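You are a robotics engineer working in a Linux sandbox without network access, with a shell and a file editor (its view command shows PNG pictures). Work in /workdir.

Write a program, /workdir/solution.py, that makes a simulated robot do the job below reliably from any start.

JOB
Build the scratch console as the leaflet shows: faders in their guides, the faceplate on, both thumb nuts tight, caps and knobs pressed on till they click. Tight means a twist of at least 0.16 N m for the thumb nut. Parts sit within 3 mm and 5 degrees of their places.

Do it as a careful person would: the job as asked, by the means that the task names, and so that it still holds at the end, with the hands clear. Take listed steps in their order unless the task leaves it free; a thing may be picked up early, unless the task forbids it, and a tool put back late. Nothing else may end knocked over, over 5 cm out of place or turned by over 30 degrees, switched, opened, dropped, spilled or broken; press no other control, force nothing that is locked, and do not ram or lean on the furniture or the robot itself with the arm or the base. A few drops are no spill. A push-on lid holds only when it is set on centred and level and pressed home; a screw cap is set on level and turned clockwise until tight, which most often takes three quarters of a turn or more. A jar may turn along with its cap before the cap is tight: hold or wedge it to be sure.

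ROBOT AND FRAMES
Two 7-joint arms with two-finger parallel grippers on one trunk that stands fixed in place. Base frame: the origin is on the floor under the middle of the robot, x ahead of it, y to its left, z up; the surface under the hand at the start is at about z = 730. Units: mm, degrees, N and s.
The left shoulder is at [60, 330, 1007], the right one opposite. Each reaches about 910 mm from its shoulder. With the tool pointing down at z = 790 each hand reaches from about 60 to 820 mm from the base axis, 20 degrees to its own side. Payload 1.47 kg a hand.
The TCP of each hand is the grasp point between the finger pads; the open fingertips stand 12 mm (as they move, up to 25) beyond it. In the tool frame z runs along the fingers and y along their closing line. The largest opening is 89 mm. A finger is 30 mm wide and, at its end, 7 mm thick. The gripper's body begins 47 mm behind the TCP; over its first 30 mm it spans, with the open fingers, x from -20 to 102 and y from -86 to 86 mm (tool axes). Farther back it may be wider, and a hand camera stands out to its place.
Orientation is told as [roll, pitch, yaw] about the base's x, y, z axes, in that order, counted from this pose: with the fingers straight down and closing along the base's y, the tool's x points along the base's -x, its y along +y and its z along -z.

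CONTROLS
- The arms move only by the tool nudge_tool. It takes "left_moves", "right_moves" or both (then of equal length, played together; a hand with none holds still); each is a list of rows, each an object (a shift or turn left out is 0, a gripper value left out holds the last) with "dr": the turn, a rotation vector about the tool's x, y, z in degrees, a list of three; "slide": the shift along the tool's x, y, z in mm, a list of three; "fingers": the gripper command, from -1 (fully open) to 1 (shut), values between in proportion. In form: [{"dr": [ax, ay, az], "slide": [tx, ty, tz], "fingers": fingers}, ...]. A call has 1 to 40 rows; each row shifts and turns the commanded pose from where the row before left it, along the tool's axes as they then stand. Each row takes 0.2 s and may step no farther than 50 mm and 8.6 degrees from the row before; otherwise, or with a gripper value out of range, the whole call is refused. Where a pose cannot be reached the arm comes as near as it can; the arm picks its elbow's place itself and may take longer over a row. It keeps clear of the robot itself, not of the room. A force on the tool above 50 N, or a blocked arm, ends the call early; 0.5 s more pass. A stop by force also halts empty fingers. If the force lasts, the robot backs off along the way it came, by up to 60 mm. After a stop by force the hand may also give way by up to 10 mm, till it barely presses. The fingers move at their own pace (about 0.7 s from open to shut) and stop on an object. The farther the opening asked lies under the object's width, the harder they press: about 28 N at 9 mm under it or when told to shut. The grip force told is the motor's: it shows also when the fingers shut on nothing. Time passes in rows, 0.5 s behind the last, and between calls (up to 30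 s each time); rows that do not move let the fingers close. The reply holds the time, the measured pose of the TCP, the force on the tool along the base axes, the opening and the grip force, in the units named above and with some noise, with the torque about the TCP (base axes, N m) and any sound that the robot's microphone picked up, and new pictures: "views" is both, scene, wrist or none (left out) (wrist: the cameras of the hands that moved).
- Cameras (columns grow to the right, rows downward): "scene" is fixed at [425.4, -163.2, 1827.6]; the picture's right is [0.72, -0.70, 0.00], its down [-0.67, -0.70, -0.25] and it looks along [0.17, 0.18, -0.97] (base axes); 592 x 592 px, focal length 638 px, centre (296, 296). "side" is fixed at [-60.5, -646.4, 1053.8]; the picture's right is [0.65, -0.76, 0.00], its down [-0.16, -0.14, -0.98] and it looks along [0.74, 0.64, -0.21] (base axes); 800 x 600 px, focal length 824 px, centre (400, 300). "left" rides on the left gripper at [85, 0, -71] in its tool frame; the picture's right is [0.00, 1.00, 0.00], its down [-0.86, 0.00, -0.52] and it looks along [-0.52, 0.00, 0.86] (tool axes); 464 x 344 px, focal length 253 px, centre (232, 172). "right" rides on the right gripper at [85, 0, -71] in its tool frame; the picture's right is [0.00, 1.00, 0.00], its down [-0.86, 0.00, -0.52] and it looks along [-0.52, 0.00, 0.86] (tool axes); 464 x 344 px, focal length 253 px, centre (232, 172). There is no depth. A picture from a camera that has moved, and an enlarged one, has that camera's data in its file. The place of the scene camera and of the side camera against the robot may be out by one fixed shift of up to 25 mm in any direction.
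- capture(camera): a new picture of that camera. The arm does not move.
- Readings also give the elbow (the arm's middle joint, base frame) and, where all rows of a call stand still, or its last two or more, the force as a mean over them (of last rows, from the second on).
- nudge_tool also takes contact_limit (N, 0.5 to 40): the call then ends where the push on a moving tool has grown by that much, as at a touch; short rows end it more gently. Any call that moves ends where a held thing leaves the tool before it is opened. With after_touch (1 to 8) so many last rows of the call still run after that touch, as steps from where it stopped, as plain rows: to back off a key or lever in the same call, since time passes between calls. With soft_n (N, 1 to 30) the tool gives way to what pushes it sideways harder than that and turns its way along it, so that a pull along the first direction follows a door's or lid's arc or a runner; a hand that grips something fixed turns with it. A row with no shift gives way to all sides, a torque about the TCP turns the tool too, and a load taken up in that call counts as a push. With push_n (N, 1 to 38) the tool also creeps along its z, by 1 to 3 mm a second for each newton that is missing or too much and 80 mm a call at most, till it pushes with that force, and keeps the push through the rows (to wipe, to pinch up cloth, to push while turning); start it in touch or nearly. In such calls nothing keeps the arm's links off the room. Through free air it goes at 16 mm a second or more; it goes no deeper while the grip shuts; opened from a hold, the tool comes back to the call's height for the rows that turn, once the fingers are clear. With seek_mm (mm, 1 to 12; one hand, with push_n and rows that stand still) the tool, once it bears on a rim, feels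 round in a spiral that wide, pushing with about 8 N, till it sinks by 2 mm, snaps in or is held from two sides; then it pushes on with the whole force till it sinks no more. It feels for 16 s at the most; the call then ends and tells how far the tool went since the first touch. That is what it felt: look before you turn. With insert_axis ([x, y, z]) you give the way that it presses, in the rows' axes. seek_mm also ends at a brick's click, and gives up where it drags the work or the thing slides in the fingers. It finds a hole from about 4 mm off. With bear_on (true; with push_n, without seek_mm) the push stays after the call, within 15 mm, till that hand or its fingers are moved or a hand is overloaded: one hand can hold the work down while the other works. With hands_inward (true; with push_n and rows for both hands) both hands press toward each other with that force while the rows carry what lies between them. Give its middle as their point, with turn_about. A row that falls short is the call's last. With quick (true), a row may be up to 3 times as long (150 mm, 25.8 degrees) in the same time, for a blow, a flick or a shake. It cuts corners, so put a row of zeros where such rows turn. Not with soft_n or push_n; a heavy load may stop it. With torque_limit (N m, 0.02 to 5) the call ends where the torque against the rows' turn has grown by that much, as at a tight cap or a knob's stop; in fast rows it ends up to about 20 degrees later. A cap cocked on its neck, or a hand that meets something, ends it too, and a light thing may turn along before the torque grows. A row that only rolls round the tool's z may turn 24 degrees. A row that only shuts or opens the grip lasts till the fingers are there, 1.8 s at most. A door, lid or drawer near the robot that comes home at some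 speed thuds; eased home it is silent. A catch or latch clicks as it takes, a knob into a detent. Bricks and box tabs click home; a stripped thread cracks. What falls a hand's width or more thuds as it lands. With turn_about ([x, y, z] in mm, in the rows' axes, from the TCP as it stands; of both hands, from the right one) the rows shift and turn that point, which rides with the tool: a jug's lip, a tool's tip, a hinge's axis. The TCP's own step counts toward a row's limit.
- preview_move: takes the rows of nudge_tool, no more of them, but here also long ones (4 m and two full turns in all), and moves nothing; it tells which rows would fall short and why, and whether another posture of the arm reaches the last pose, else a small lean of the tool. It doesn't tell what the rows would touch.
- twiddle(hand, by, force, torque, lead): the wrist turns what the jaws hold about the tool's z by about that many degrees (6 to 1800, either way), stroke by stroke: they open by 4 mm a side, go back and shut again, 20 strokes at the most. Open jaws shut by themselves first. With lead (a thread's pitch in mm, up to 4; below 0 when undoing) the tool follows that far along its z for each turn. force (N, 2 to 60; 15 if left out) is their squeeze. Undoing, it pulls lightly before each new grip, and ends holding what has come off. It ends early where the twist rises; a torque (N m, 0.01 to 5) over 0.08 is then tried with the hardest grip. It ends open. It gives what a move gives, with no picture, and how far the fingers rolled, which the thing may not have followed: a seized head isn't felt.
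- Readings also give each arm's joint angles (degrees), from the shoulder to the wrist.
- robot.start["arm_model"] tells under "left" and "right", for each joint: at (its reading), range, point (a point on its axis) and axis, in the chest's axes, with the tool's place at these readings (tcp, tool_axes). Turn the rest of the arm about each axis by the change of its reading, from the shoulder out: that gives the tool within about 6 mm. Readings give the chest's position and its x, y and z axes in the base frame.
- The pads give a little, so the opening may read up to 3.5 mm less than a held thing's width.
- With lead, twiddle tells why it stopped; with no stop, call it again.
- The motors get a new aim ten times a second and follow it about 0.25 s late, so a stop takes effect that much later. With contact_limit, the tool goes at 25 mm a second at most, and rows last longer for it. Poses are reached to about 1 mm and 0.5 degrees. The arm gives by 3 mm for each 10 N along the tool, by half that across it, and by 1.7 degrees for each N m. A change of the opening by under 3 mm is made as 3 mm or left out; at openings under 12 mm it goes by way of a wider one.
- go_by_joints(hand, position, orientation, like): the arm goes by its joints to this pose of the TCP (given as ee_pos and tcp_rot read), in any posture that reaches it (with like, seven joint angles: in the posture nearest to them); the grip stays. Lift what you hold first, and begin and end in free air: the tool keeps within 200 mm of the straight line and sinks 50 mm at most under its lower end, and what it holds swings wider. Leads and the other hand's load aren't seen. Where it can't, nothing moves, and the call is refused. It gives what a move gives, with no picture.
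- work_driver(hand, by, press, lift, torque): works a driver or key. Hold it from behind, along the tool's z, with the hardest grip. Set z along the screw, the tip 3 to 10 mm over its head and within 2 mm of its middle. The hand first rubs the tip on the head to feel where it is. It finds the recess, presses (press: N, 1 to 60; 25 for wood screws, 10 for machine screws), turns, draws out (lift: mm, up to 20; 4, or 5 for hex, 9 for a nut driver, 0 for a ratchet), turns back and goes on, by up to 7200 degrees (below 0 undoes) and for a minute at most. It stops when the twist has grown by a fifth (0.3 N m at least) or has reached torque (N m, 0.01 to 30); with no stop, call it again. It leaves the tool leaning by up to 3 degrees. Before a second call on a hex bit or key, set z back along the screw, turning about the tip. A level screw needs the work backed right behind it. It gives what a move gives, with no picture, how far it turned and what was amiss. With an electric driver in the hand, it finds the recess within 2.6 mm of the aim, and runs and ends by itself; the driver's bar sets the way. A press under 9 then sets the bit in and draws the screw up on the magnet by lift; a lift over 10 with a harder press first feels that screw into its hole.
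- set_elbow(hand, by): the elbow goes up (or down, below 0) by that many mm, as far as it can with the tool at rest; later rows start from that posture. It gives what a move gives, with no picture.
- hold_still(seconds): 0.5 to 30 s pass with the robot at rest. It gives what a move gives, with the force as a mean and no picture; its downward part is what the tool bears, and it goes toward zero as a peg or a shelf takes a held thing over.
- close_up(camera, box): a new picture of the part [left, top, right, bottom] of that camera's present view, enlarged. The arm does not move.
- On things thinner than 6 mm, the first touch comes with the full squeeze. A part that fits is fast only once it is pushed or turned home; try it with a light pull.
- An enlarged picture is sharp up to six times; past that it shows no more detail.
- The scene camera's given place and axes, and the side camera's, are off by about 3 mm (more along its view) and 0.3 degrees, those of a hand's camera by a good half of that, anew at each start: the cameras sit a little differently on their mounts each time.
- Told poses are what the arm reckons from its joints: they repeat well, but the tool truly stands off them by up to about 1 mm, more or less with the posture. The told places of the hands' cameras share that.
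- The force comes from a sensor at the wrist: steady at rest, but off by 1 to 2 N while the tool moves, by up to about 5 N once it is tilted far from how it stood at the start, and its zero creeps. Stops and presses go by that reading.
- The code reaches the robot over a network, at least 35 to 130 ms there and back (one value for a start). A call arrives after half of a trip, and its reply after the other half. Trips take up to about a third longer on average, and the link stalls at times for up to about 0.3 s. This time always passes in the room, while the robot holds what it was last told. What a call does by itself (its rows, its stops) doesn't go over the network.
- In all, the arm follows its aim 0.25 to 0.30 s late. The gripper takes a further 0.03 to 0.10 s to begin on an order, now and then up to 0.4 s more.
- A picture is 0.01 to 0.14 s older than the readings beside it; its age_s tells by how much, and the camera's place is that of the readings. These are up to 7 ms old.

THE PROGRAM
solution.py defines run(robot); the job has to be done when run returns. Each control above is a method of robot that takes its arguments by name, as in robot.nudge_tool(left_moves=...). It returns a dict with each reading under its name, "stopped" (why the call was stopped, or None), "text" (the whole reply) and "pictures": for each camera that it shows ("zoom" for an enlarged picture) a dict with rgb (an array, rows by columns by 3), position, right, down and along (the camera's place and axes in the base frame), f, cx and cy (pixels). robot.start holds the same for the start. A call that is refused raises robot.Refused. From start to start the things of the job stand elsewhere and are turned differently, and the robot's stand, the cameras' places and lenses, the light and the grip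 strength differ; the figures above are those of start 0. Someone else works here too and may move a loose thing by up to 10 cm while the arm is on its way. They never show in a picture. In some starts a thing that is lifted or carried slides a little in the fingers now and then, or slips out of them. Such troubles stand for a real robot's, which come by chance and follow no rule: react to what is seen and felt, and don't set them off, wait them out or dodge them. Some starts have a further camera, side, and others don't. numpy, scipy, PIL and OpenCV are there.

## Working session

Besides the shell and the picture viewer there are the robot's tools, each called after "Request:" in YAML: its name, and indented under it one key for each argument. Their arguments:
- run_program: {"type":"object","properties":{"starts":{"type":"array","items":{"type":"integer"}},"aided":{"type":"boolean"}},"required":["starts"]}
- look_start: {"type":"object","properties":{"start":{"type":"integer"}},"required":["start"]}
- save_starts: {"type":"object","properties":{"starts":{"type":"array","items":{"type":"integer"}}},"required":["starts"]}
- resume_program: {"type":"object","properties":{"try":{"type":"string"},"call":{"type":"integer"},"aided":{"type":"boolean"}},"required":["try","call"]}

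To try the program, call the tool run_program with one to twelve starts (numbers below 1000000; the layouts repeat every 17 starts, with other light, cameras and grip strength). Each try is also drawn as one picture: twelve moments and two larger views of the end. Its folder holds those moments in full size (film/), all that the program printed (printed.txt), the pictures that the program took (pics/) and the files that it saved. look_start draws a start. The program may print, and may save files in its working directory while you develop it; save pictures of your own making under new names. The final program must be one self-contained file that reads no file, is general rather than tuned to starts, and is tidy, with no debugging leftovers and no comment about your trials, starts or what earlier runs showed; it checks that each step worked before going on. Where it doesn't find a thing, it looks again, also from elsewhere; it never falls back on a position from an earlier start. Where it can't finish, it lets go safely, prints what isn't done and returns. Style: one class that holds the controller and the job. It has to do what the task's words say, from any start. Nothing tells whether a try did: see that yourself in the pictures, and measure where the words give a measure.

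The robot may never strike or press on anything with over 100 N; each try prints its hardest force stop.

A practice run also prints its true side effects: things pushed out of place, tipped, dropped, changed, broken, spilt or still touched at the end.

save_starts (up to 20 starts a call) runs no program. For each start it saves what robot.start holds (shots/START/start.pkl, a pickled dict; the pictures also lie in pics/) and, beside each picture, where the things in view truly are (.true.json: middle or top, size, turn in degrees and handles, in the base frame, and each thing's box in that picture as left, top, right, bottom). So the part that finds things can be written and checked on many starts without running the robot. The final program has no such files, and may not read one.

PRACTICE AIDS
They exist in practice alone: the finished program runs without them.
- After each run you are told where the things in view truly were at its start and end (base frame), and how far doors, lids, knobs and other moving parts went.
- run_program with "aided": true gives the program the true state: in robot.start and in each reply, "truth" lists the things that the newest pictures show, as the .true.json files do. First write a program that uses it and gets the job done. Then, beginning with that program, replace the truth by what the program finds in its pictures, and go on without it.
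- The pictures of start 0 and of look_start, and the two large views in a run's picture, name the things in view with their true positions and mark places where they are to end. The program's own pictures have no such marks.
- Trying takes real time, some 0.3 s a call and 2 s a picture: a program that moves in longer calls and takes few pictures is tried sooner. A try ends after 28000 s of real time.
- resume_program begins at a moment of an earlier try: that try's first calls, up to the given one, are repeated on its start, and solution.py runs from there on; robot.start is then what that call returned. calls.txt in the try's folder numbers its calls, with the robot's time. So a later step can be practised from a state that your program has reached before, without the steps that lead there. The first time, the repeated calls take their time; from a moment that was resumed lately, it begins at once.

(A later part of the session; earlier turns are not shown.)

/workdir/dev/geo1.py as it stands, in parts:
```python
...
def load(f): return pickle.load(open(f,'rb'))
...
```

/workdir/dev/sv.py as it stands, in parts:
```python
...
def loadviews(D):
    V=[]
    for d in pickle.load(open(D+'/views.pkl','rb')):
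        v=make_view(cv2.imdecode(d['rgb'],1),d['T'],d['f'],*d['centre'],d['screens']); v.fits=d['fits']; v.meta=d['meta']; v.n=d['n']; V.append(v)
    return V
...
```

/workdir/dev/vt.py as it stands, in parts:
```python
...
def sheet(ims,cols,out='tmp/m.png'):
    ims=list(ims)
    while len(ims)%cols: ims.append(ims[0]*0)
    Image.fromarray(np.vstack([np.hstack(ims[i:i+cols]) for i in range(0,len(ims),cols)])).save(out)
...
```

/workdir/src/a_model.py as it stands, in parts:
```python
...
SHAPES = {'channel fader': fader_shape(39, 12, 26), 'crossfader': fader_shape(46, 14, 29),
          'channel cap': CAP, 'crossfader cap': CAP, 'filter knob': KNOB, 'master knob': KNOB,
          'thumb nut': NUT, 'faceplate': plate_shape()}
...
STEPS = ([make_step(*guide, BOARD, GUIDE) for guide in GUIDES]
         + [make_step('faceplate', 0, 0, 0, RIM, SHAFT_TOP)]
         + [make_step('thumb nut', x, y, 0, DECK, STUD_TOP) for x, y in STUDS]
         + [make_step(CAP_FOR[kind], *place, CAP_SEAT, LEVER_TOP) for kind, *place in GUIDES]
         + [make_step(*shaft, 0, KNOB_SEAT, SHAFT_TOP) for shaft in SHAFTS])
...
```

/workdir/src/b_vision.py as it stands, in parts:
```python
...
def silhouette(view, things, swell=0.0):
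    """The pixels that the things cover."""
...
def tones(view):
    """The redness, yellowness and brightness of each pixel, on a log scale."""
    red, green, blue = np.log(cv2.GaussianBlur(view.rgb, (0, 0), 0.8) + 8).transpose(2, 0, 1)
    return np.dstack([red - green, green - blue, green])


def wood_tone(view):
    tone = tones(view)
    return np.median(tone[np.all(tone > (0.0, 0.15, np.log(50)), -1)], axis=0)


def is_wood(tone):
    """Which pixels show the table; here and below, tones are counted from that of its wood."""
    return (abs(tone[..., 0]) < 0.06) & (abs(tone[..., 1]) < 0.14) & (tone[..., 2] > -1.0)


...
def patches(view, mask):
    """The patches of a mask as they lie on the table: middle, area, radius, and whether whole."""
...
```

```bash
cd /workdir && sed -n 433,600p runs/014_start9/log.txt | cut -c1-200 | grep -v 'support'
```

```text
fit thumb nut 
  travel <435.7 466.9 1000.0 x20> @<435.6 466.2 998.5 x20> F[0.5 0.3 0.4] o37.5 t451 [-37 -15  16 127   4  68  -4]
  fetch thumb nut 
      look_down 436.40 -466.20 320 
        grip 20 -> None @<436.4 -466.2 1000.3 x-20> F[-0.1  0.3  0.2] o19.9 t452
        travel <411.0 -437.3 946.1 x-50 t30> @<411.1 -437.5 945.2 x-50 t30> F[ 0.  -0.2  0.7] o19.9 t455 [-24 -35  14 160 -20  32  55]
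      look_down -> view89 
      study thumb nut [579.5 -50.2 794.7] [[ 494.9 -115.7  728.7]
 [ 494.5  -50.7  728.7]
 [ 494.1   14.3  728.7]
 [ 579.9 -115.2  728.7]
 [ 579.5  -50.2  728.7]
 [ 579.1   14.8  728.7]
 [ 664.9 -114.7  728.7]
 [ 664.5  -49.7  728.7]
 [ 664.1   15.3  728.7]] (68.00) 
        grip 20 -> None @<411.0 -437.5 945.1 x-50 t30> F[-0.1  0.1  0.6] o19.9 t456
        travel <531.4 -27.5 943.9 x118> @<530.8 -28.0 945.1 x119> F[-0.1  0.1  0.1] o19.9 t462 [ 24  18  11  97  -4  65 -84]
        travel <532.3 -54.6 910.8 x-2 t30> @<532.8 -54.4 911.4 x-2 t30> F[-0.2  0.4  0.6] o19.9 t466 [ 43   6 -10 128 -39  25  67]
        travel <610.6 -34.4 943.9 x28> @<609.9 -34.2 942.4 x28> F[-0.1  0.2  0.3] o19.9 t469 [27 32  2 77 -1 71  1]
        travel <570.4 -103.7 943.9 x-62> @<570.9 -104.3 944.1 x-62> F[-0.1  0.3  0.1] o19.9 t472 [ 36  19 -14  98   5  65  82]
        locate view93 <466.7 -135.4 810.0 x-170 t90> 0.39/-19
        locate view90 <439.0 -18.8 810.0 x2 t90> 0.38/-21
        locate view90 <482.1 62.0 815.0 x-0> 0.42/-2
        locate view91 <564.9 -57.5 810.0 x-175 t90> 0.49/-1
        locate view91 <559.8 -54.5 815.0 x0> 0.52/2
        locate view91 <564.9 -42.2 810.0 x177 t90> 0.59/5
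        locate view93 <662.9 -94.4 810.0 x-132 t90> 0.65/32
        locate view92 <686.1 -31.2 810.0 x-1 t90> 0.72/32
        locate view92 <686.2 -26.8 810.0 x-0 t90> 0.67/24
      look_down 380 -420 320 
        travel <369.7 -382.9 946.1 x-76 t30> @<369.9 -382.6 944.5 x-76 t30> F[-0.4  0.   0.5] o19.9 t478 [ 27 -35 -16 154 -43  66 110]
      look_down -> view94 
      look_down 590 -420 320 
        travel <551.9 -414.4 946.1 x-10 t30> @<552.1 -415.2 946.7 x-10 t30> F[-0.5  0.3  0.9] o19.9 t482 [ 48 -15 -60 140 -35  20  26]
      look_down -> view95 
      look_down 380 -170 320 
          reset_posture 
            swing <533.1 -411.9 990.0 x-10> @<533.2 -412.2 990.6 x-10> F[ 0.2 -0.1  0. ] o19.9 t485 [  3   1 -13 112   0  67   0]
        travel <347.4 -149.5 946.1 x-33 t30> @<346.9 -148.9 945.5 x-33 t30> F[-0.4  0.1  0.9] o19.9 t489 [ 19 -33  28 153 -19  51  88]
      look_down -> view96 
      look_down 590 -170 320 
        travel <553.4 -181.9 946.1 x17 t30> @<553.7 -182.7 947.2 x17 t30> F[-0.5  0.3  0.6] o19.9 t492 [ 21  -5  -4 139  -2  16   2]
      look_down -> view97 
      look_down 790 -420 320 
        travel <751.7 -416.1 946.1 x-7 t30> @<752.1 -415.4 945.5 x-7 t30> F[-0.4  0.1  1. ] o19.9 t495 [  3  27 -11  96  11  27  -8]
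      look_down -> view98 
      recognise view99 [ 954.  -190.6  730. ] 20 -> None
      look_down 790 -170 320 
        travel <752.6 -179.1 946.1 x12 t30> @<754.0 -178.1 946.8 x12 t30> F[-0.3  0.4  0.6] o19.9 t500 [18 30 -7 92  7 29 -4]
      look_down -> view100 
      look_down 380 80 320 
        travel <357.0 49.2 946.1 x52 t30> @<358.2 49.7 946.2 x52 t30> F[-0.2  0.6  0.2] o19.9 t505 [ 43 -12  10 145   5  16  -4]
      look_down -> view101 
      look_down 590 80 320 
        travel <560.1 55.8 946.1 x38 t30> @<560.2 55.7 946.0 x38 t30> F[-0.1  0.3  0.5] o19.9 t507 [ 37  15   1 114   0  22   0]
      look_down -> view102 
      look_down 790 80 320 
        travel <756.9 60.4 946.1 x29 t30> @<756.6 60.1 947.1 x29 t30> F[-0.5  0.5  0.4] o19.9 t510 [30 50 -1 58  1 42  0]
      look_down -> view103 
      study thumb nut [ 954.  -190.6  730. ] ([ 954.  -190.6  730. ]) (0,10) 
        grip 20 -> None @<756.5 60.1 947.0 x29 t30> F[-0.4  0.6  0.5] o19.9 t511
        travel <605.2 -201.7 879.3 x99> @<605.4 -202.0 879.0 x99> F[-0.2  0.1  0. ] o19.9 t514 [  2  23  13 102  -6  56 -82]
        travel <597.0 -227.5 846.1 x-21 t30> @<597.6 -227.9 846.2 x-21 t30> F[-0.5  0.2  0.6] o19.9 t519 [ 50  18 -39 131 -32  12  66]
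        travel <677.6 -234.6 879.3 x9> @<677.7 -234.2 879.5 x9> F[-0.2  0.2  0. ] o19.9 t521 [13 35 -6 83  4 62 -2]
        travel <616.6 -286.5 879.3 x-81> @<615.9 -286.8 879.3 x-81> F[-0.1  0.4  0. ] o19.9 t525 [ 24  23 -22 103  10  56  79]
    find -> thumb nut<449.6 -251.8 730.1 x0> 0.86/61 cpu6.2
    fitting_grasp -> grasp(<449.6 -251.8 760.6 x11> w24 o38) 
    pick thumb nut<449.6 -251.8 730.1 x0> 0.86/61 grasp(<449.6 -251.8 760.6 x11> w24 o38) 
      grip 38.20 -> None @<615.9 -286.8 879.3 x-81> F[-0.1  0.3  0. ] o38.1 t526
      travel <449.6 -251.8 810.6 x11> @<449.6 -251.5 811.0 x11> F[ 0.   0.  -0.1] o38.1 t530 [ 22   2 -10 143   0  34   0]
      inspect thumb nut<449.6 -251.8 730.1 x0> 0.86/61 
        recognise view109 [ 449.6 -251.8  730.1] 15 -> thumb nut<449.5 -251.6 730.1 x-0> 0.87/61
      inspect -> True 
      feel <449.6 -251.6 768.7 x11> -> False @<450.1 -251.3 768.3 x12> F[-0.2  0.3 -0.1] o38.1 t534
      feel <449.6 -251.6 760.7 x11> 3 -> False @<448.9 -251.3 760.7 x11> F[-0.2  0.3  0.3] o38.1 t535
      grip 0 -> None @<448.9 -251.3 760.6 x11> F[-0.1  0.1  0.2] o24.4 t536
    pick -> True 
  present thumb nut 
    placing -> <105.0 -80.0 68.0 x0> 
    travel <684.5 -129.6 873.1 x12> @<684.7 -129.9 872.9 x12> F[-0.2  0.4 -0.7] o24.4 t540 [24 42 -9 72  7 66  3]
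    fit_console -> True 
    check_hold -> (0.42,0.07) 
    feel <683.3 -129.6 846.4 x11> -> False @<683.7 -129.7 847.0 x11> F[-0.2  0.5 -0.3] o24.4 t543
    feel <683.3 -129.6 839.4 x11> 3 -> False @<683.4 -129.7 839.1 x11> F[-0.3  0.2 -0.7] o24.4 t544
    feel <683.3 -129.6 826.8 x11> 1.50 3 -> True @<683.6 -130.5 835.7 x11> F[ 0.4  0.  -0.1] o23.5 t546
  enter_place thumb nut 
    height -> 7.92 
    >> call 282 ['the right tool went since the first touch: [-1.3, -1.0, -1.2]'] @<682.3 -131.5 834.6 x14> F[ 1.8 -8.4  6.1] o23.5 t563
    height -> 6.83 
    height -> 6.83 
    height -> 6.83 
  tighten 
    >> call 283 ['fingers rolled: 1070.0', 'strokes: 7'] @<683.6 -131.3 831.6 x-157> F[0.  0.6 0. ] o36.1 t624
    >> call 284 ['fingers rolled: 900.0', 'strokes: 6'] @<684.1 -131.0 829.6 x-158> F[-0.3  0.2  0.3] o36.1 t685
    >> call 285 ['fingers rolled: 206.0', 'strokes: 4', 'stopped: the twist at the wrist rose to the torque asked for'] @<684.3 -130.8 829.0 x48> F[-0.2  0.2  0.3] o36.1 t718
  grip 32.20 -> None @<684.3 -130.8 829.0 x48> F[0.  0.1 0.3] o31.9 t719
  sitting thumb nut (0) 
  sitting -> thumb nut<684.9 -130.6 799.7 x0> 
fit thumb nut 
  fetch thumb nut 
      look_down 684.40 -130.50 320 
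        grip 20 -> None @<684.4 -130.6 874.1 x48> F[0.1 0.5 0.1] o19.9 t722
        travel <648.0 -143.0 946.1 x18 t30> @<647.9 -143.1 945.9 x18 t30> F[-0.2  0.7  0.6] o19.9 t724 [ 10  13   8 117  -5  20   3]
      look_down -> view113 
      study thumb nut [579.3 -49.3 795.5] [[ 494.2 -114.2  729.5]
 [ 494.3  -49.2  729.5]
 [ 494.3   15.8  729.5]
 [ 579.2 -114.3  729.5]
 [ 579.3  -49.3  729.5]
 [ 579.3   15.7  729.5]
 [ 664.2 -114.4  729.5]
 [ 664.3  -49.4  729.5]
 [ 664.3   15.6  729.5]] (68.00) 
        grip 20 -> None @<648.0 -143.0 945.8 x18 t30> F[-0.3  0.6  0.6] o19.9 t725
        travel <530.9 -26.8 944.8 x118> @<530.5 -26.0 945.0 x118> F[0.  0.4 0.1] o19.9 t729 [  9  20  28  97 -10  65 -78]
        travel <531.9 -53.9 911.6 x-2 t30> @<532.9 -54.2 912.0 x-2 t30> F[-0.2  0.5  0.8] o19.9 t734 [ 27   6   6 128 -41  26  68]
        travel <610.2 -33.6 944.8 x28> @<609.6 -34.3 943.8 x28> F[-0.2  0.3  0. ] o19.9 t736 [17 33 16 77 -9 72  5]
        travel <570.1 -102.9 944.8 x-62> @<570.6 -102.0 945.1 x-62> F[0.1 0.3 0. ] o19.9 t740 [23 18  2 97 -1 64 86]
        locate view117 <451.4 -134.6 815.0 x-0> 0.53/5
        locate view114 <479.7 -38.5 810.0 x8 t90> 0.49/-2
        locate view114 <511.6 -28.2 810.0 x-180 t90> 0.46/-7
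        locate view115 <564.6 -56.9 810.0 x-177 t90> 0.59/6
        locate view115 <564.3 -52.1 810.0 x-179 t90> 0.71/9
        locate view115 <564.4 -45.4 810.0 x176 t90> 0.55/2
        locate view117 <684.3 -131.3 798.0 x-0> 0.71/25
        locate view116 <686.0 -32.7 810.0 x-1 t90> 0.73/34
        locate view116 <686.0 -28.3 810.0 x0 t90> 0.63/19
    find -> thumb nut<684.7 -131.2 798.5 x-3 t2> cpu3.7
    fitting_grasp -> grasp(<683.8 -131.6 829.0 x18 t2> w24 o38) 
    pick thumb nut<684.7 -131.2 798.5 x-3 t2> grasp(<683.8 -131.6 829.0 x18 t2> w24 o38) 
      grip 38.20 -> None @<570.6 -102.0 945.1 x-62> F[0.2 0.4 0.1] o38.1 t745
      travel <682.2 -132.2 878.9 x18 t2> @<681.6 -133.0 879.2 x18 t2> F[0.  0.3 0.1] o38.1 t748 [10 40 11 76 -8 63  4]
      inspect thumb nut<684.7 -131.2 798.5 x-3 t2> 
        recognise view119 [ 684.3 -131.3  798.2] 15 -> thumb nut<684.2 -131.5 798.2 x0> 0.72/24
      inspect -> True 
      feel <683.3 -131.5 837.0 x18 t2> -> False @<683.2 -131.0 837.2 x18 t2> F[0.2 0.3 0.4] o38.1 t752
      feel <683.5 -131.4 829.0 x18 t2> 3 -> False @<683.6 -131.0 828.9 x18 t2> F[0.1 0.  0.1] o38.1 t753
      grip 0 -> None @<683.8 -131.4 828.9 x18 t2> F[0.4 0.1 0.1] o23.5 t754
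    pick -> True 
  present thumb nut 
    placing -> <-105.0 80.0 68.0 x15> 
      reset_posture 
        >> call 309 ['heard: thud', 'stopped in row 6 (right hand): the held thing left the tool; the commanded pose is now the measured one'] @<474.4 30.1 950.6 x35> F[-0.1  0.4  0. ] o0.0 t759
      !! reset_posture RuntimeError('stopped in row 6 (right hand): the held thing left the tool; the commanded pose is now the measured one') @<474.4 30.1 950.6 x35> F[-0.1  0.4  0. ] o0.0 t759 [22.3
recover 
  grip 8.00 -> None @<474.7 30.0 951.0 x35> F[0.1 0.1 0.3] o8.1 t760
fit thumb nut 
  fetch thumb nut 
      look_down 474.70 30.00 320 
        travel <446.2 4.1 946.1 x41 t30> @<446.1 3.8 945.5 x41 t30> F[0.1 0.6 0.5] o8.1 t763 [ 20  -6  21 140   8  16  -6]
      look_down -> view120 
      study thumb nut [579.3 -49.3 795.5] [[ 494.2 -114.2  729.5]
 [ 494.3  -49.2  729.5]
```

```bash
cd /workdir && sed -n 1,275p runs/014_start9/log.txt | cut -c1-170 | grep -v 'support\|travel\|grip \|feel\|locate' | grep -v '^ \[' | head -150; python3 -c "
import json
L=json.load(open('dev/layouts.json'))
print(L['9'] if isinstance(L,dict) else L[9])"
```

```text
survey 
  swing <435.7 466.9 1000.0 x20> @<435.3 467.5 1000.4 x20> F[ 0.2  0.1 -0.2] o88.8 t4 [-17 -15  -3 127  -1  68   1]
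  swing <436.0 -466.7 1000.0 x-20> @<436.0 -467.1 999.7 x-20> F[ 0.2 -0.1  0.2] o88.8 t7 [-19 -14  -1 126   0  68   0]
  find_console 
    look_down 620 0 
    look_down -> view0 
  look_down 580 340 
  look_down -> view1 
  recognise view1 [581.4 634.6 730. ] 70 -> None
  look_down 430 30 
  look_down -> view2 
  recognise view3 [ 518.6 -271.1  730. ] 14 -> channel cap<528.0 -268.8 736.1 x-145 t90> 0.85/44
  look_down 740 30 
  look_down -> view4 
  recognise view5 [ 779.9 -289.7  730. ] 14 -> filter knob<780.8 -291.6 730.0 x-0> 0.95/87
  look_down 740 -340 
  look_down -> view6 
  recognise view7 [ 611.3 -518.5  730. ] 14 -> crossfader cap<612.1 -529.8 736.1 x102 t90> 0.98/69
  recognise view8 [ 616.7 -476.   730. ] 14 -> master knob<615.8 -477.2 730.0 x0> 0.98/96
  look_down 430 -340 
  look_down -> view9 
  recognise view10 [ 629.2 -349.4  730. ] 41 -> crossfader<628.9 -349.1 729.8 x134> 0.96/211
  recognise view11 [ 534.3 -414.3  730. ] 32 -> channel fader<531.9 -412.6 729.5 x44> 0.96/179
  recognise view12 [414.9 -30.6 730. ] 14 -> filter knob<414.3 -29.6 730.0 x0> 0.98/93
  recognise view13 [ 453.4 -477.5  730. ] 14 -> channel cap<461.4 -484.1 736.1 x145 t90> 0.75/36
calibrate 
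  seat [-0.8 -0.7 -0.6] [0.13, -0.05, -0.11]
  look_down 572.00 -105.20 320 
  look_down -> view18 
  study channel fader [580.3 -49.9 795.7] [[ 495.4 -115.   729.7]
  look_down 590 -170 320 
  look_down -> view23 
  look_down 590 80 320 
  look_down -> view24 
  recognise view24 [409.2 199.  730. ] 70 -> faceplate<387.8 191.4 729.4 x174> 0.97/407
  look_down 380 -170 320 
  look_down -> view25 
  recognise view26 [ 425.6 -330.3  730. ] 32 -> channel fader<425.2 -326.5 730.6 x44> 0.98/196
  recognise view27 [ 449.5 -252.3  730. ] 14 -> thumb nut<449.6 -251.8 730.1 x0> 0.86/61
find -> channel fader<425.2 -326.5 730.6 x44> 0.98/196 cpu11.4
  look_down 347.50 -149.80 320 
  look_down -> view28 
  study thumb nut [580.3 -49.9 795.7] [[ 495.4 -115.   729.7]
      reset_posture 
        swing <464.3 -71.0 990.0 x33> @<464.5 -71.2 989.8 x33> F[-0.3 -0.2 -0.4] o19.6 t127 [ 40   1  -7 112   0  67   0]
  look_down 380 -170 320 
  look_down -> view33 
  look_down 380 80 320 
  look_down -> view34 
  look_down 590 -170 320 
  look_down -> view35 
  look_down 380 -420 320 
  look_down -> view36 
  look_down 590 80 320 
  look_down -> view37 
  look_down 590 -420 320 
  look_down -> view38 
  look_down 790 -170 320 
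  look_down -> view39 
  look_down 790 80 320 
  look_down -> view40 
  look_down 790 -420 320 
  look_down -> view41 
  recognise view42 [ 952.9 -191.4  730. ] 20 -> None
  study thumb nut [ 952.9 -191.4  730. ] ([ 952.9 -191.4  730. ]) (0,10) 
find -> thumb nut<449.6 -251.8 730.1 x0> 0.86/61 cpu10.1
  look_down 616.20 -286.90 320 
  look_down -> view47 
  study thumb nut [580.3 -49.9 795.7] [[ 495.4 -115.   729.7]
  look_down 590 -170 320 
  look_down -> view52 
  look_down 590 -420 320 
  look_down -> view53 
  look_down 790 -170 320 
      reset_posture 
        swing <533.2 -411.1 990.0 x-10> @<533.5 -411.5 990.1 x-10> F[-0.2  0.1 -0.4] o19.6 t231 [  3   1 -13 112   0  67   0]
  look_down -> view54 
  look_down 790 -420 320 
  look_down -> view55 
  recognise view56 [ 954.9 -189.6  730. ] 23 -> None
  look_down 380 -170 320 
  look_down -> view57 
  look_down 380 -420 320 
  look_down -> view58 
  look_down 590 80 320 
  look_down -> view59 
  look_down 790 80 320 
  look_down -> view60 
  look_down 380 80 320 
  look_down -> view61 
  study thumb nut [ 954.9 -189.6  730. ] ([ 954.9 -189.6  730. ]) (0,10) 
      reset_posture 
        swing <531.6 -240.0 990.0 x11> @<531.9 -240.3 990.0 x11> F[-0.1  0.2 -0.5] o19.6 t273 [ 17   1  -6 112   0  67   0]
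find -> thumb nut<449.6 -251.8 730.1 x0> 0.86/61 cpu10.8
fit channel fader 
[{'name': 'channel fader', 'centre': [425.0, -326.0, 751.0], 'size': [24.0, 78.0, 43.0], 'yaw': 134.0, 'tilt': 0, 'foot_top_z': [730.0, 773.0], 'box': [361, 434, 396, 499]}, {'name': 'channel fader', 'centre': [534.0, -412.0, 751.0], 'size': [24.0, 78.0, 43.0], 'yaw': -46.0, 'tilt': 0, 'foot_top_z': [730.0, 773.0], 'box': [512, 431, 544, 494]}, {'name': 'crossfader', 'centre': [631.0, -349.0, 751.0], 'size': [28.0, 92.0, 43.0], 'yaw': 44.0, 'tilt': 0, 'foot_top_z': [730.0, 773.0], 'box': [496, 386, 586, 431]}, {'name': 'faceplate', 'centre': [389.0, 192.0, 740.0], 'size': [200.0, 250.0, 20.0], 'yaw': 84.0, 'tilt': 0, 'foot_top_z': [730.0, 750.0], 'box': [0, 313, 208, 391]}, {'name': 'channel fader cap', 'centre': [456.0, -479.0, 736.0], 'size': [22.0, 12.0, 19.0], 'yaw': 55.0, 'tilt': 90, 'foot_top_z': [730.0, 742.0], 'box': [513, 512, 542, 540]}, {'name': 'channel fader cap', 'centre': [520.0, -272.0, 736.0], 'size': [22.0, 12.0, 19.0], 'yaw': -55.0, 'tilt': 90, 'foot_top_z': [730.0, 742.0], 'box': [404, 415, 428, 434]}, {'name': 'crossfader cap', 'centre': [612.0, -519.0, 736.0], 'size': [22.0, 12.0, 19.0], 'yaw': -168.0, 'tilt': 90, 'foot_top_z': [730.0, 742.0], 'box': [659, 470, 688, 496]}, {'name': 'thumb nut', 'centre': [398.0, -121.0, 739.0], 'size': [24.0, 24.0, 18.0], 'yaw': -134.0, 'tilt': 0, 'foot_top_z': [730.0, 748.0], 'box': [227, 398, 251, 420]}, {'name': 'thumb nut', 'centre': [449.0, -251.0, 739.0], 'size': [24.0, 24.0, 18.0], 'yaw': -24.0, 'tilt': 0, 'foot_top_z': [730.0, 748.0], 'box': [338, 422, 363, 446]}, {'name': 'filter knob', 'centre': [416.0, -29.0, 740.0], 'size': [21.0, 21.0, 20.0], 'yaw': 37.0, 'tilt': 0, 'foot_top_z': [730.0, 750.0], 'box': [203, 371, 222, 392]}, {'name':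 'master knob', 'centre': [617.0, -476.0, 740.0], 'size': [21.0, 21.0, 20.0], 'yaw': -114.0, 'tilt': 0, 'foot_top_z': [730.0, 750.0], 'box': [624, 447, 648, 475]}, {'name': 'filter knob', 'centre': [782.0, -290.0, 740.0], 'size': [21.0, 21.0, 20.0], 'yaw': -87.0, 'tilt': 0, 'foot_top_z': [730.0, 750.0], 'box': [572, 358, 590, 378]}, {'name': 'console chassis', 'centre': [580.0, -50.0, 773.0], 'size': [200.0, 250.0, 86.0], 'yaw': -90.0, 'tilt': 0, 'foot_top_z': [730.0, 816.0], 'box': [206, 280, 458, 408]}]
```

```bash
cd /workdir && cat dev/sv.py; ls dev; cat runs/014_start9/printed.txt
```

```text
"""sv.py RUNDIR n1 n2 ... : sheet of logged views with their fits -> tmp/m.png"""
from vt import *
def loadviews(D):
    V=[]
    for d in pickle.load(open(D+'/views.pkl','rb')):
        v=make_view(cv2.imdecode(d['rgb'],1),d['T'],d['f'],*d['centre'],d['screens']); v.fits=d['fits']; v.meta=d['meta']; v.n=d['n']; V.append(v)
    return V
if __name__=='__main__':
    D=glob.glob('runs/%s*'%sys.argv[1])[0]; V=loadviews(D); ims=[]
    for a in sys.argv[2:]:
        raw=a.endswith('r'); a=a.rstrip('r')
        for n in (range(int(a.split('-')[0]),int(a.split('-')[1])+1) if '-' in a else [int(a)]):
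            if n>=len(V): continue
            v=V[n]; im=cv2.resize(drawv(v,[] if raw else v.fits[-3:]),(464,344)); cv2.putText(im,str(n),(4,16),0,0.55,(255,255,0),2); ims.append(im)
    if len(ims)>9: ims=[cv2.resize(i,None,fx=.7,fy=.7,interpolation=cv2.INTER_AREA) for i in ims]
    sheet(ims,min(len(ims),3) if len(ims)<=9 else 4 if len(ims)<=16 else 5)
base.py
build.sh
e1.py
e10.py
e11.py
e2.py
e3.py
e4.py
e5.py
e6.py
e7.py
e8.py
e9.py
footer.py
g4.py
g5.py
g6.py
g7.py
geo1.py
geo2.py
geo3.py
lay.py
layouts.json
lib2.py
mont.py
sv.py
t1.py
t2.py
t3.py
t4.py
t5.py
t6.py
vt.py
!! t759 reset_posture: stopped in row 6 (right hand): the held thing left the tool; the commanded pose is now the
!! t797 reset_posture: stopped in row 6 (right hand): the held thing left the tool; the commanded pose is now the
!! t835 reset_posture: stopped in row 6 (right hand): the held thing left the tool; the commanded pose is now the
!! t873 reset_posture: stopped in row 6 (right hand): the held thing left the tool; the commanded pose is now the
!! t912 reset_posture: stopped in row 6 (right hand): the held thing left the tool; the commanded pose is now the
!! t953 travel: stopped in row 6 (right hand): the held thing left the tool; the commanded pose is now the
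Stopped: stopped in row 6 (right hand): the held thing left the tool; the commanded pose is now the measured one. Not fitted: thumb nut, channel cap, channel cap, crossfader cap, filter knob, master knob, filter knob
calls 419 views 156 clock 958 cpu 92 real 692
```

```bash
cd /workdir && python3 dev/sv.py 014_start9 2r 9r 25r 33r 34r 96r
```

```text
(no output)
```

View /workdir/tmp/m.png

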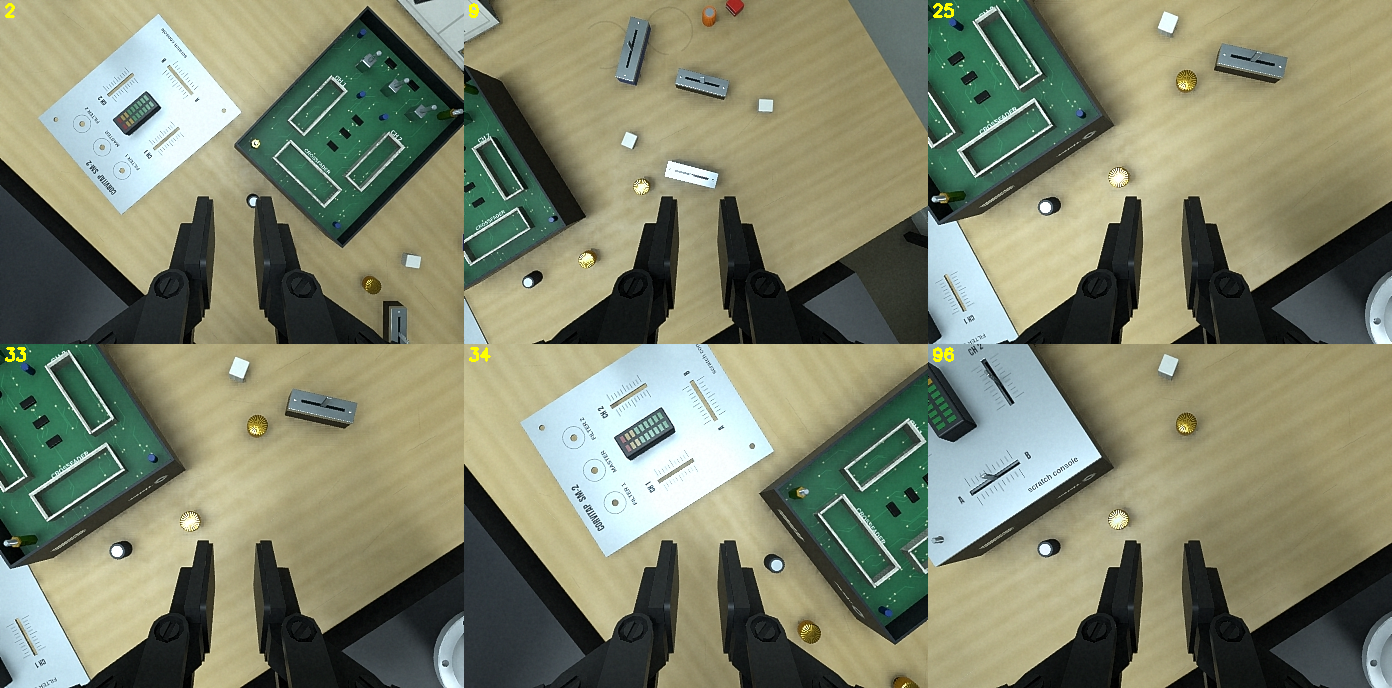

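```bash
cd /workdir && cat dev/vt.py; cat > dev/t7.py <<'EOF'
from sv import *
D=glob.glob('runs/%s*'%sys.argv[1])[0]; V=loadviews(D); ims=[]
for n in map(int,sys.argv[2:]):
    v=V[n]; wood=v.meta['wood'] if v.meta['wood'] is not None else wood_tone(v)
    w=is_wood(tones(v)-wood)
    pieces=SHAPES['chassis']+sum([s.pieces for s in STEPS[:v.meta['done']]],[])
    fixed=v.screened|silhouette(v,[(v.meta['console'],pieces)],5.0)
    im=v.rgb.astype(np.uint8).copy(); im[fixed]=im[fixed]//2+np.array([0,0,100],np.uint8); m=~w&~fixed; im[m]=(255,0,255)
    for p in patches(v,m):
        if p.area>60: print(n,p.centre[:2].round(),round(p.area),round(p.radius),p.whole)
    ims.append(im)
sheet(ims,3)
EOF
python3 dev/t7.py 014_start9 2 9 25 33 34 96
```

```text
import sys, pickle, json, time, glob
sys.path.insert(0,'dev')
exec(open('src/a_model.py').read()+open('src/b_vision.py').read())
from PIL import Image
np.set_printoptions(suppress=True,linewidth=170,precision=2)
R0=np.diag([-1.,1,-1])
def loadv(f,h='right'):
    p=pickle.load(open(f,'rb')); T=np.eye(4); T[:3,:3]=np.stack([p['right'],p['down'],p['along']],1); T[:3,3]=p['position']
    rd=p['readings']; G=np.eye(4); G[:3,:3]=Rotation.from_euler('xyz',rd[h+'_tcp_rot'],degrees=True).as_matrix()@R0; G[:3,3]=rd[h+'_ee_pos']
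    v=make_view(p['rgb'],T,p['f'],p['cx'],p['cy'],[(G,gripper_shape(rd[h+'_opening']))]); v.tool=G; v.readings=rd; return v
def drawv(v,things,sc=1):
    im=cv2.resize(v.rgb.astype(np.uint8),None,fx=sc,fy=sc,interpolation=cv2.INTER_CUBIC)
    for T,pieces in things:
        P,_=edges(pieces,T,v,3*grain(v,T)/sc)
        for a,b in project(v,P)*sc:
            if 0<=a<im.shape[1] and 0<=b<im.shape[0]: im[int(b),int(a)]=(255,0,255)
    return im
def sheet(ims,cols,out='tmp/m.png'):
    ims=list(ims)
    while len(ims)%cols: ims.append(ims[0]*0)
    Image.fromarray(np.vstack([np.hstack(ims[i:i+cols]) for i in range(0,len(ims),cols)])).save(out)
KIND={'channel fader cap':'channel cap','console chassis':'chassis'}
2 [ 449. -312.] 187 13 False
2 [ 445. -300.] 237 14 False
2 [ 449. -253.] 501 16 False
2 [ 519. -271.] 482 15 True
2 [144. 167.] 24966 134 False
2 [391. 185.] 47791 154 True
2 [783. -50.] 5363 72 False
9 [433.  81.] 139 12 False
9 [415. -31.] 498 17 True
9 [ 396. -122.] 254 15 False
9 [ 152. -513.] 17349 103 False
9 [ 423. -326.] 2337 42 False
9 [ 518. -273.] 437 14 True
9 [ 453. -477.] 403 14 True
9 [ 534. -414.] 2215 42 True
9 [ 629. -349.] 3377 51 True
9 [ 615. -475.] 718 18 True
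9 [ 408. -669.] 11700 115 False
9 [ 607. -517.] 572 16 False
9 [ 793. -172.] 2319 37 False
25 [403. 108.] 7167 70 False
25 [ 160. -301.] 11511 84 False
25 [416. -30.] 417 14 True
25 [ 398. -120.] 88 6 True
25 [ 450. -252.] 466 14 True
25 [ 417. -316.] 255 37 True
25 [ 426. -330.] 2007 42 True
25 [ 519. -271.] 451 14 True
33 [403. 107.] 7069 70 False
33 [ 159. -304.] 12187 86 False
33 [417. -30.] 418 14 True
33 [ 397. -118.] 63 7 True
33 [ 450. -252.] 520 14 True
33 [ 425. -328.] 2331 43 True
33 [ 519. -271.] 463 14 True
34 [416. -28.] 364 13 True
34 [148. 175.] 19757 129 False
34 [388. 188.] 45813 154 False
96 [ 157. -303.] 12052 85 False
96 [417. -30.] 431 14 True
96 [ 399. -118.] 76 7 True
96 [ 450. -251.] 522 14 True
96 [ 519. -271.] 463 15 True
```

View /workdir/tmp/m.png

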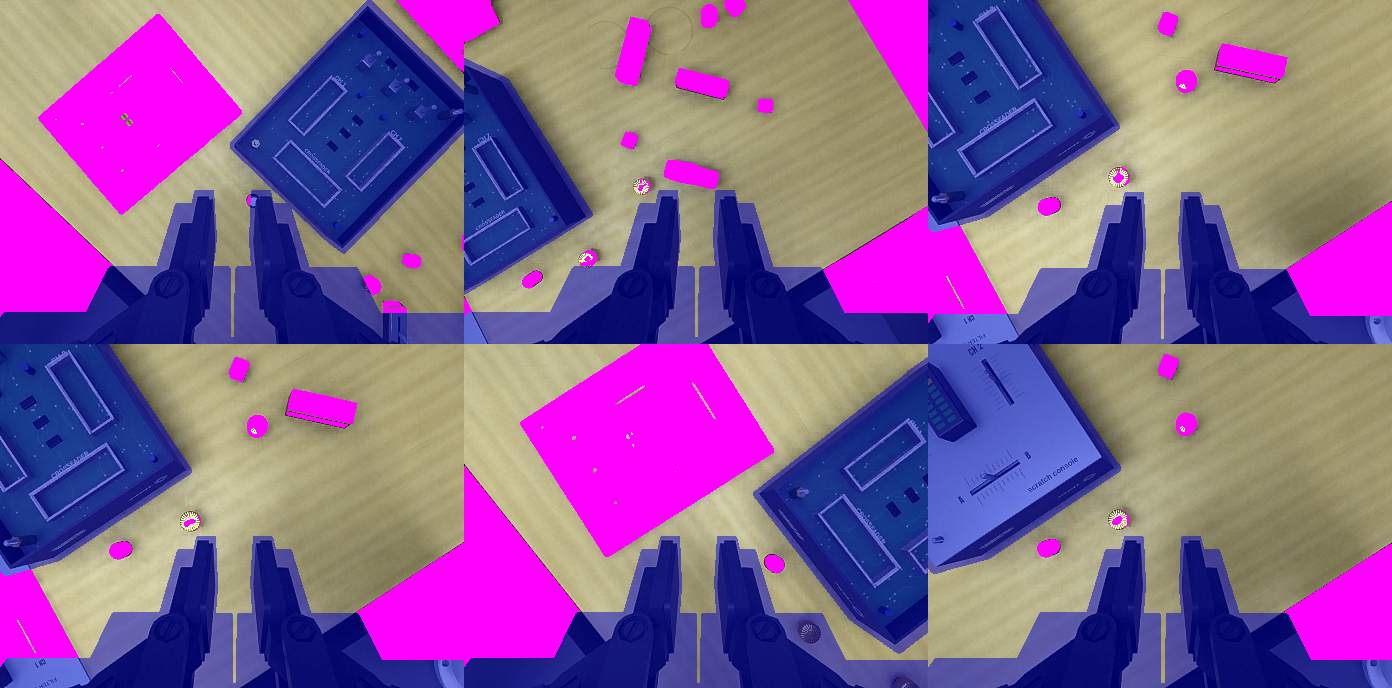

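```bash
cd /workdir && grep -n '!!' runs/014_start7/log.txt | cut -c1-200 | head; n=$(grep -n '!!' runs/014_start7/log.txt | head -1 | cut -d: -f1); sed -n "$((n-12)),$((n+110))p" runs/014_start7/log.txt | cut -c1-190 | grep -v 'support\|locate' | grep -v '^ \['
```

```text
324:    !! travel RuntimeError('stopped in row 5 (right hand): the held thing left the tool; the commanded pose is now the measured one') @<727.0 -246.2 857.0 x7> F[-0.3  0.3 -0.4] o0.0 t489 [5.6, 47.
365:      !! pick RuntimeError('the fingers met something on the way to the thumb nut') @<583.1 -301.6 765.9 x3> F[-0.3  0.4  0.3] o38.0 t520 [1.7, 27.8, 1.4, 115.7, -1.1, 36.9, 0.3]
383:      !! pick RuntimeError('the fingers met something on the way to the thumb nut') @<583.8 -302.1 765.5 x3> F[-0.3  0.3  1.3] o38.0 t530 [1.7, 27.9, 1.3, 115.5, -1.0, 37.0, 0.7]
400:      !! pick RuntimeError('the fingers met something on the way to the thumb nut') @<582.5 -301.8 765.7 x3> F[ 0.  -0.3  0.5] o38.0 t538 [1.9, 27.5, 1.3, 116.2, -1.1, 36.2, 1.0]
418:      !! pick RuntimeError('the fingers met something on the way to the thumb nut') @<583.1 -301.3 765.9 x3> F[-0.7  0.5  0.1] o38.0 t548 [1.9, 27.6, 1.3, 116.1, -1.1, 36.3, 0.9]
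436:      !! pick RuntimeError('the fingers met something on the way to the thumb nut') @<582.2 -300.8 765.6 x3> F[-0.1  0.1  0.1] o38.0 t558 [1.7, 27.4, 1.5, 116.3, -0.9, 36.1, 0.4]
      travel <727.6 -248.0 810.5 x7> @<727.5 -248.5 810.8 x7> F[-0.4  0.3 -0.1] o38.0 t481 [ 5 50  2 68 -2 61  1]
      inspect thumb nut<727.6 -248.0 730.0 x-0> 0.94/64 
        recognise view60 [ 727.6 -248.   730. ] 15 -> thumb nut<726.8 -246.0 730.1 x-0> 0.76/43
      inspect -> True 
      feel <726.8 -246.1 768.6 x7> -> False @<727.5 -245.5 767.7 x7> F[-0.3  0.2 -0.1] o38.0 t485
      feel <726.8 -246.1 760.6 x7> 3 -> False @<726.5 -246.1 760.7 x7> F[-0.3  0.4 -0.1] o38.0 t486
      grip 0 -> None @<726.5 -246.0 760.7 x7> F[-0.3  0.2  0. ] o24.4 t488
    pick -> True 
  present thumb nut 
    placing -> <-105.0 80.0 68.0 x60> 
      >> call 194 ['stopped in row 5 (right hand): the held thing left the tool; the commanded pose is now the measured one'] @<727.0 -246.2 857.0 x7> F[-0.3  0.3 -0.4] o0.0 t489
    !! travel RuntimeError('stopped in row 5 (right hand): the held thing left the tool; the commanded pose is now the measured one') @<727.0 -246.2 857.0 x7> F[-0.3  0.3 -0.4] o0.0 t489 [5.
recover 
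  grip 8.00 -> None @<726.9 -246.3 856.8 x7> F[-0.3  0.4 -0.5] o7.9 t491
fit thumb nut 
  fetch thumb nut 
      look_down 726.90 -246.30 320 
        travel <689.6 -250.5 946.1 x7 t30> @<689.1 -250.7 946.2 x7 t30> F[0.3 0.4 0.1] o7.9 t493 [  4  16   3 113  -2  22   2]
      look_down -> view61 
      recognise view62 [ 745.  -283.1  730. ] 14 -> thumb nut<745.4 -283.8 747.0 x0> 0.77/40
    find -> thumb nut<745.4 -283.8 747.0 x0> 0.77/40 cpu2.0
    fitting_grasp -> None 
    move_aside thumb nut<745.4 -283.8 747.0 x0> 0.77/40 
      moving_plan -> (grasp(<745.4 -283.8 757.0 x4> w24 o38),<580.0 -300.0 757.0 x3>) 
      pick thumb nut<745.4 -283.8 747.0 x0> 0.77/40 grasp(<745.4 -283.8 757.0 x4> w24 o38) 
        grip 38.20 -> None @<689.2 -250.7 946.1 x7 t30> F[0.2 0.2 0.2] o38.0 t496
        travel <745.4 -283.8 807.0 x4> @<745.8 -283.3 807.2 x4> F[0.5 0.6 0.4] o38.0 t499 [ 3 54  1 62 -1 64  1]
        inspect thumb nut<745.4 -283.8 747.0 x0> 0.77/40 
          recognise view64 [ 745.4 -283.8  730. ] 15 -> thumb nut<746.1 -284.2 747.0 x-0> 0.70/37
        inspect -> True 
        feel <746.1 -284.3 765.0 x4> -> False @<746.9 -283.9 765.1 x4> F[-0.2  0.2  0. ] o38.0 t502
        feel <746.1 -284.3 757.0 x4> 3 -> False @<745.6 -284.3 756.5 x3> F[0.1 0.5 0.1] o38.0 t504
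        grip 0 -> None @<745.6 -284.3 756.5 x3> F[-0.1  0.4  0.3] o23.8 t505
      pick -> True 
      put_down <579.5 -300.0 756.5 x3> 
        travel <579.5 -300.0 781.5 x3> @<578.7 -300.4 781.9 x3> F[-0.2  0.2 -0.3] o23.8 t507 [  2  25   2 117  -1  38   1]
        feel <579.5 -300.0 760.5 x3> -> True @<581.8 -300.7 767.2 x3> F[0.1 0.1 0.6] o23.8 t509
        grip 38.20 -> None @<581.8 -300.7 767.2 x3> F[0.2 0.1 0.2] o38.0 t511
    find -> thumb nut<582.4 -300.7 747.0 x-1> 0.77/40 
    fitting_grasp -> None 
    move_aside thumb nut<582.4 -300.7 747.0 x-1> 0.77/40 
      moving_plan -> (grasp(<582.4 -300.7 757.0 x3> w24 o38),<580.0 -300.0 757.0 x3>) 
      pick thumb nut<582.4 -300.7 747.0 x-1> 0.77/40 grasp(<582.4 -300.7 757.0 x3> w24 o38) 
        grip 38.20 -> None @<581.2 -300.8 816.8 x3> F[-0.1  0.4 -0.2] o38.0 t514
        travel <582.4 -300.7 807.0 x3> @<582.6 -301.0 807.7 x3> F[0.  0.  0.1] o38.0 t515 [  2  22   1 116  -1  42   1]
        inspect thumb nut<582.4 -300.7 747.0 x-1> 0.77/40 
          recognise view66 [ 564.4 -220.8  730. ] 14 -> channel cap<573.3 -221.6 736.1 x173 t90> 0.96/58
          recognise view67 [ 582.4 -300.7  730. ] 15 -> thumb nut<582.6 -302.0 747.0 x-0> 0.67/31
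        inspect -> True cpu2.4
        feel <582.6 -302.0 765.0 x3> -> True @<583.1 -301.6 765.9 x3> F[-0.3  0.4  0.3] o38.0 t520
      !! pick RuntimeError('the fingers met something on the way to the thumb nut') @<583.1 -301.6 765.9 x3> F[-0.3  0.4  0.3] o38.0 t520 [1.7, 27.8, 1.4, 115.7, -1.1, 36.9, 0.3]
recover 
  grip 38.00 -> None @<583.2 -301.5 765.9 x3> F[-0.3  0.4  0.1] o38.0 t521
fit thumb nut 
  fetch thumb nut 
    find -> thumb nut<582.6 -302.0 747.0 x-1> 0.77/40 
    fitting_grasp -> None 
    move_aside thumb nut<582.6 -302.0 747.0 x-1> 0.77/40 
      moving_plan -> (grasp(<582.6 -302.0 757.0 x3> w24 o38),<580.0 -350.0 757.0 x-2>) 
      pick thumb nut<582.6 -302.0 747.0 x-1> 0.77/40 grasp(<582.6 -302.0 757.0 x3> w24 o38) 
        grip 38.20 -> None @<583.1 -301.6 805.6 x3> F[-0.3  0.1 -0.3] o38.0 t524
        travel <582.6 -302.0 807.0 x3> @<582.0 -302.2 807.0 x3> F[-0.3  0.2 -0.2] o38.0 t526 [  2  22   1 116  -1  42   1]
        inspect thumb nut<582.6 -302.0 747.0 x-1> 0.77/40 
          recognise view69 [ 582.6 -302.   730. ] 15 -> thumb nut<582.7 -301.8 747.1 x-0> 0.67/31
        inspect -> True 
        feel <582.7 -301.9 765.1 x3> -> False @<583.4 -302.4 765.6 x3> F[0.4 0.1 1.7] o38.0 t529
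        feel <582.7 -301.9 757.1 x3> 3 -> True @<583.8 -302.1 765.5 x3> F[-0.3  0.3  1.3] o38.0 t530
      !! pick RuntimeError('the fingers met something on the way to the thumb nut') @<583.8 -302.1 765.5 x3> F[-0.3  0.3  1.3] o38.0 t530 [1.7, 27.9, 1.3, 115.5, -1.0, 37.0, 0.7]
recover 
  grip 38.00 -> None @<583.9 -302.0 765.6 x3> F[-0.2  0.5  0.7] o38.0 t531
fit thumb nut 
  fetch thumb nut 
    find -> thumb nut<582.7 -301.9 747.1 x-1> 0.77/40 
    fitting_grasp -> None 
    move_aside thumb nut<582.7 -301.9 747.1 x-1> 0.77/40 
      moving_plan -> (grasp(<582.7 -301.9 757.1 x3> w24 o38),<580.0 -350.0 757.0 x-2>) 
      pick thumb nut<582.7 -301.9 747.1 x-1> 0.77/40 grasp(<582.7 -301.9 757.1 x3> w24 o38) 
        grip 38.20 -> None @<583.2 -302.1 805.2 x3> F[-0.3  0.1  0. ] o38.0 t534
        travel <582.7 -301.9 807.1 x3> @<582.8 -301.9 807.1 x3> F[ 0.   0.1 -0.1] o38.0 t535 [  2  23   1 116  -1  42   0]
        inspect thumb nut<582.7 -301.9 747.1 x-1> 0.77/40 
          recognise view71 [ 582.7 -301.9  730.1] 15 -> thumb nut<582.7 -301.8 747.1 x-0> 0.66/30
        inspect -> True 
        feel <582.7 -301.9 765.1 x3> -> True @<582.5 -301.8 765.7 x3> F[ 0.  -0.3  0.5] o38.0 t538
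      !! pick RuntimeError('the fingers met something on the way to the thumb nut') @<582.5 -301.8 765.7 x3> F[ 0.  -0.3  0.5] o38.0 t538 [1.9, 27.5, 1.3, 116.2, -1.1, 36.2, 1.0]
recover 
  grip 38.00 -> None @<582.5 -301.8 765.7 x3> F[-0.3 -0.1  0.5] o38.0 t539
fit thumb nut 
  fetch thumb nut 
    find -> thumb nut<582.7 -301.9 747.1 x-1> 0.77/40 
    fitting_grasp -> None 
    move_aside thumb nut<582.7 -301.9 747.1 x-1> 0.77/40 
      moving_plan -> (grasp(<582.7 -301.9 757.1 x3> w24 o38),<580.0 -350.0 757.0 x-2>) 
      pick thumb nut<582.7 -301.9 747.1 x-1> 0.77/40 grasp(<582.7 -301.9 757.1 x3> w24 o38) 
        grip 38.20 -> None @<582.7 -301.7 805.7 x3> F[-0.1  0.3 -0.1] o38.0 t542
        travel <582.7 -301.9 807.1 x3> @<582.8 -301.7 806.7 x3> F[-0.2  0.3  0. ] o38.0 t544 [  2  23   1 116  -1  42   1]
        inspect thumb nut<582.7 -301.9 747.1 x-1> 0.77/40 
          recognise view73 [ 582.7 -301.9  730.1] 15 -> thumb nut<582.8 -301.9 747.1 x-0> 0.66/29
        inspect -> True 
        feel <582.8 -302.0 765.1 x3> -> False @<582.8 -301.3 765.9 x3> F[-0.3  0.3  0.5] o38.0 t547
        feel <582.8 -302.0 757.1 x3> 3 -> True @<583.1 -301.3 765.9 x3> F[-0.7  0.5  0.1] o38.0 t548
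      !! pick RuntimeError('the fingers met something on the way to the thumb nut') @<583.1 -301.3 765.9 x3> F[-0.7  0.5  0.1] o38.0 t548 [1.9, 27.6, 1.3, 116.1, -1.1, 36.3, 0.9]
recover 
  grip 38.00 -> None @<583.2 -301.4 765.9 x3> F[-0.6  0.4  0. ] o38.0 t549
fit thumb nut 
  fetch thumb nut 
    find -> thumb nut<582.8 -302.0 747.1 x-1> 0.77/40 
    fitting_grasp -> None 
    move_aside thumb nut<582.8 -302.0 747.1 x-1> 0.77/40 
      moving_plan -> (grasp(<582.8 -302.0 757.1 x3> w24 o38),<580.0 -350.0 757.0 x-2>) 
      pick thumb nut<582.8 -302.0 747.1 x-1> 0.77/40 grasp(<582.8 -302.0 757.1 x3> w24 o38) 
        grip 38.20 -> None @<583.0 -301.6 805.6 x3> F[ 0.   0.2 -0.2] o38.0 t552
        travel <582.8 -302.0 807.1 x3> @<582.7 -302.5 806.8 x3> F[0.1 0.5 0.1] o38.0 t554 [  2  23   1 115  -1  42   1]
        inspect thumb nut<582.8 -302.0 747.1 x-1> 0.77/40 
          recognise view75 [ 582.8 -302.   730.1] 15 -> thumb nut<582.8 -302.0 747.1 x-0> 0.68/32
        inspect -> True 
        feel <582.8 -302.0 765.1 x3> -> False @<582.2 -301.3 765.8 x3> F[0.2 0.2 0.2] o38.0 t557
```

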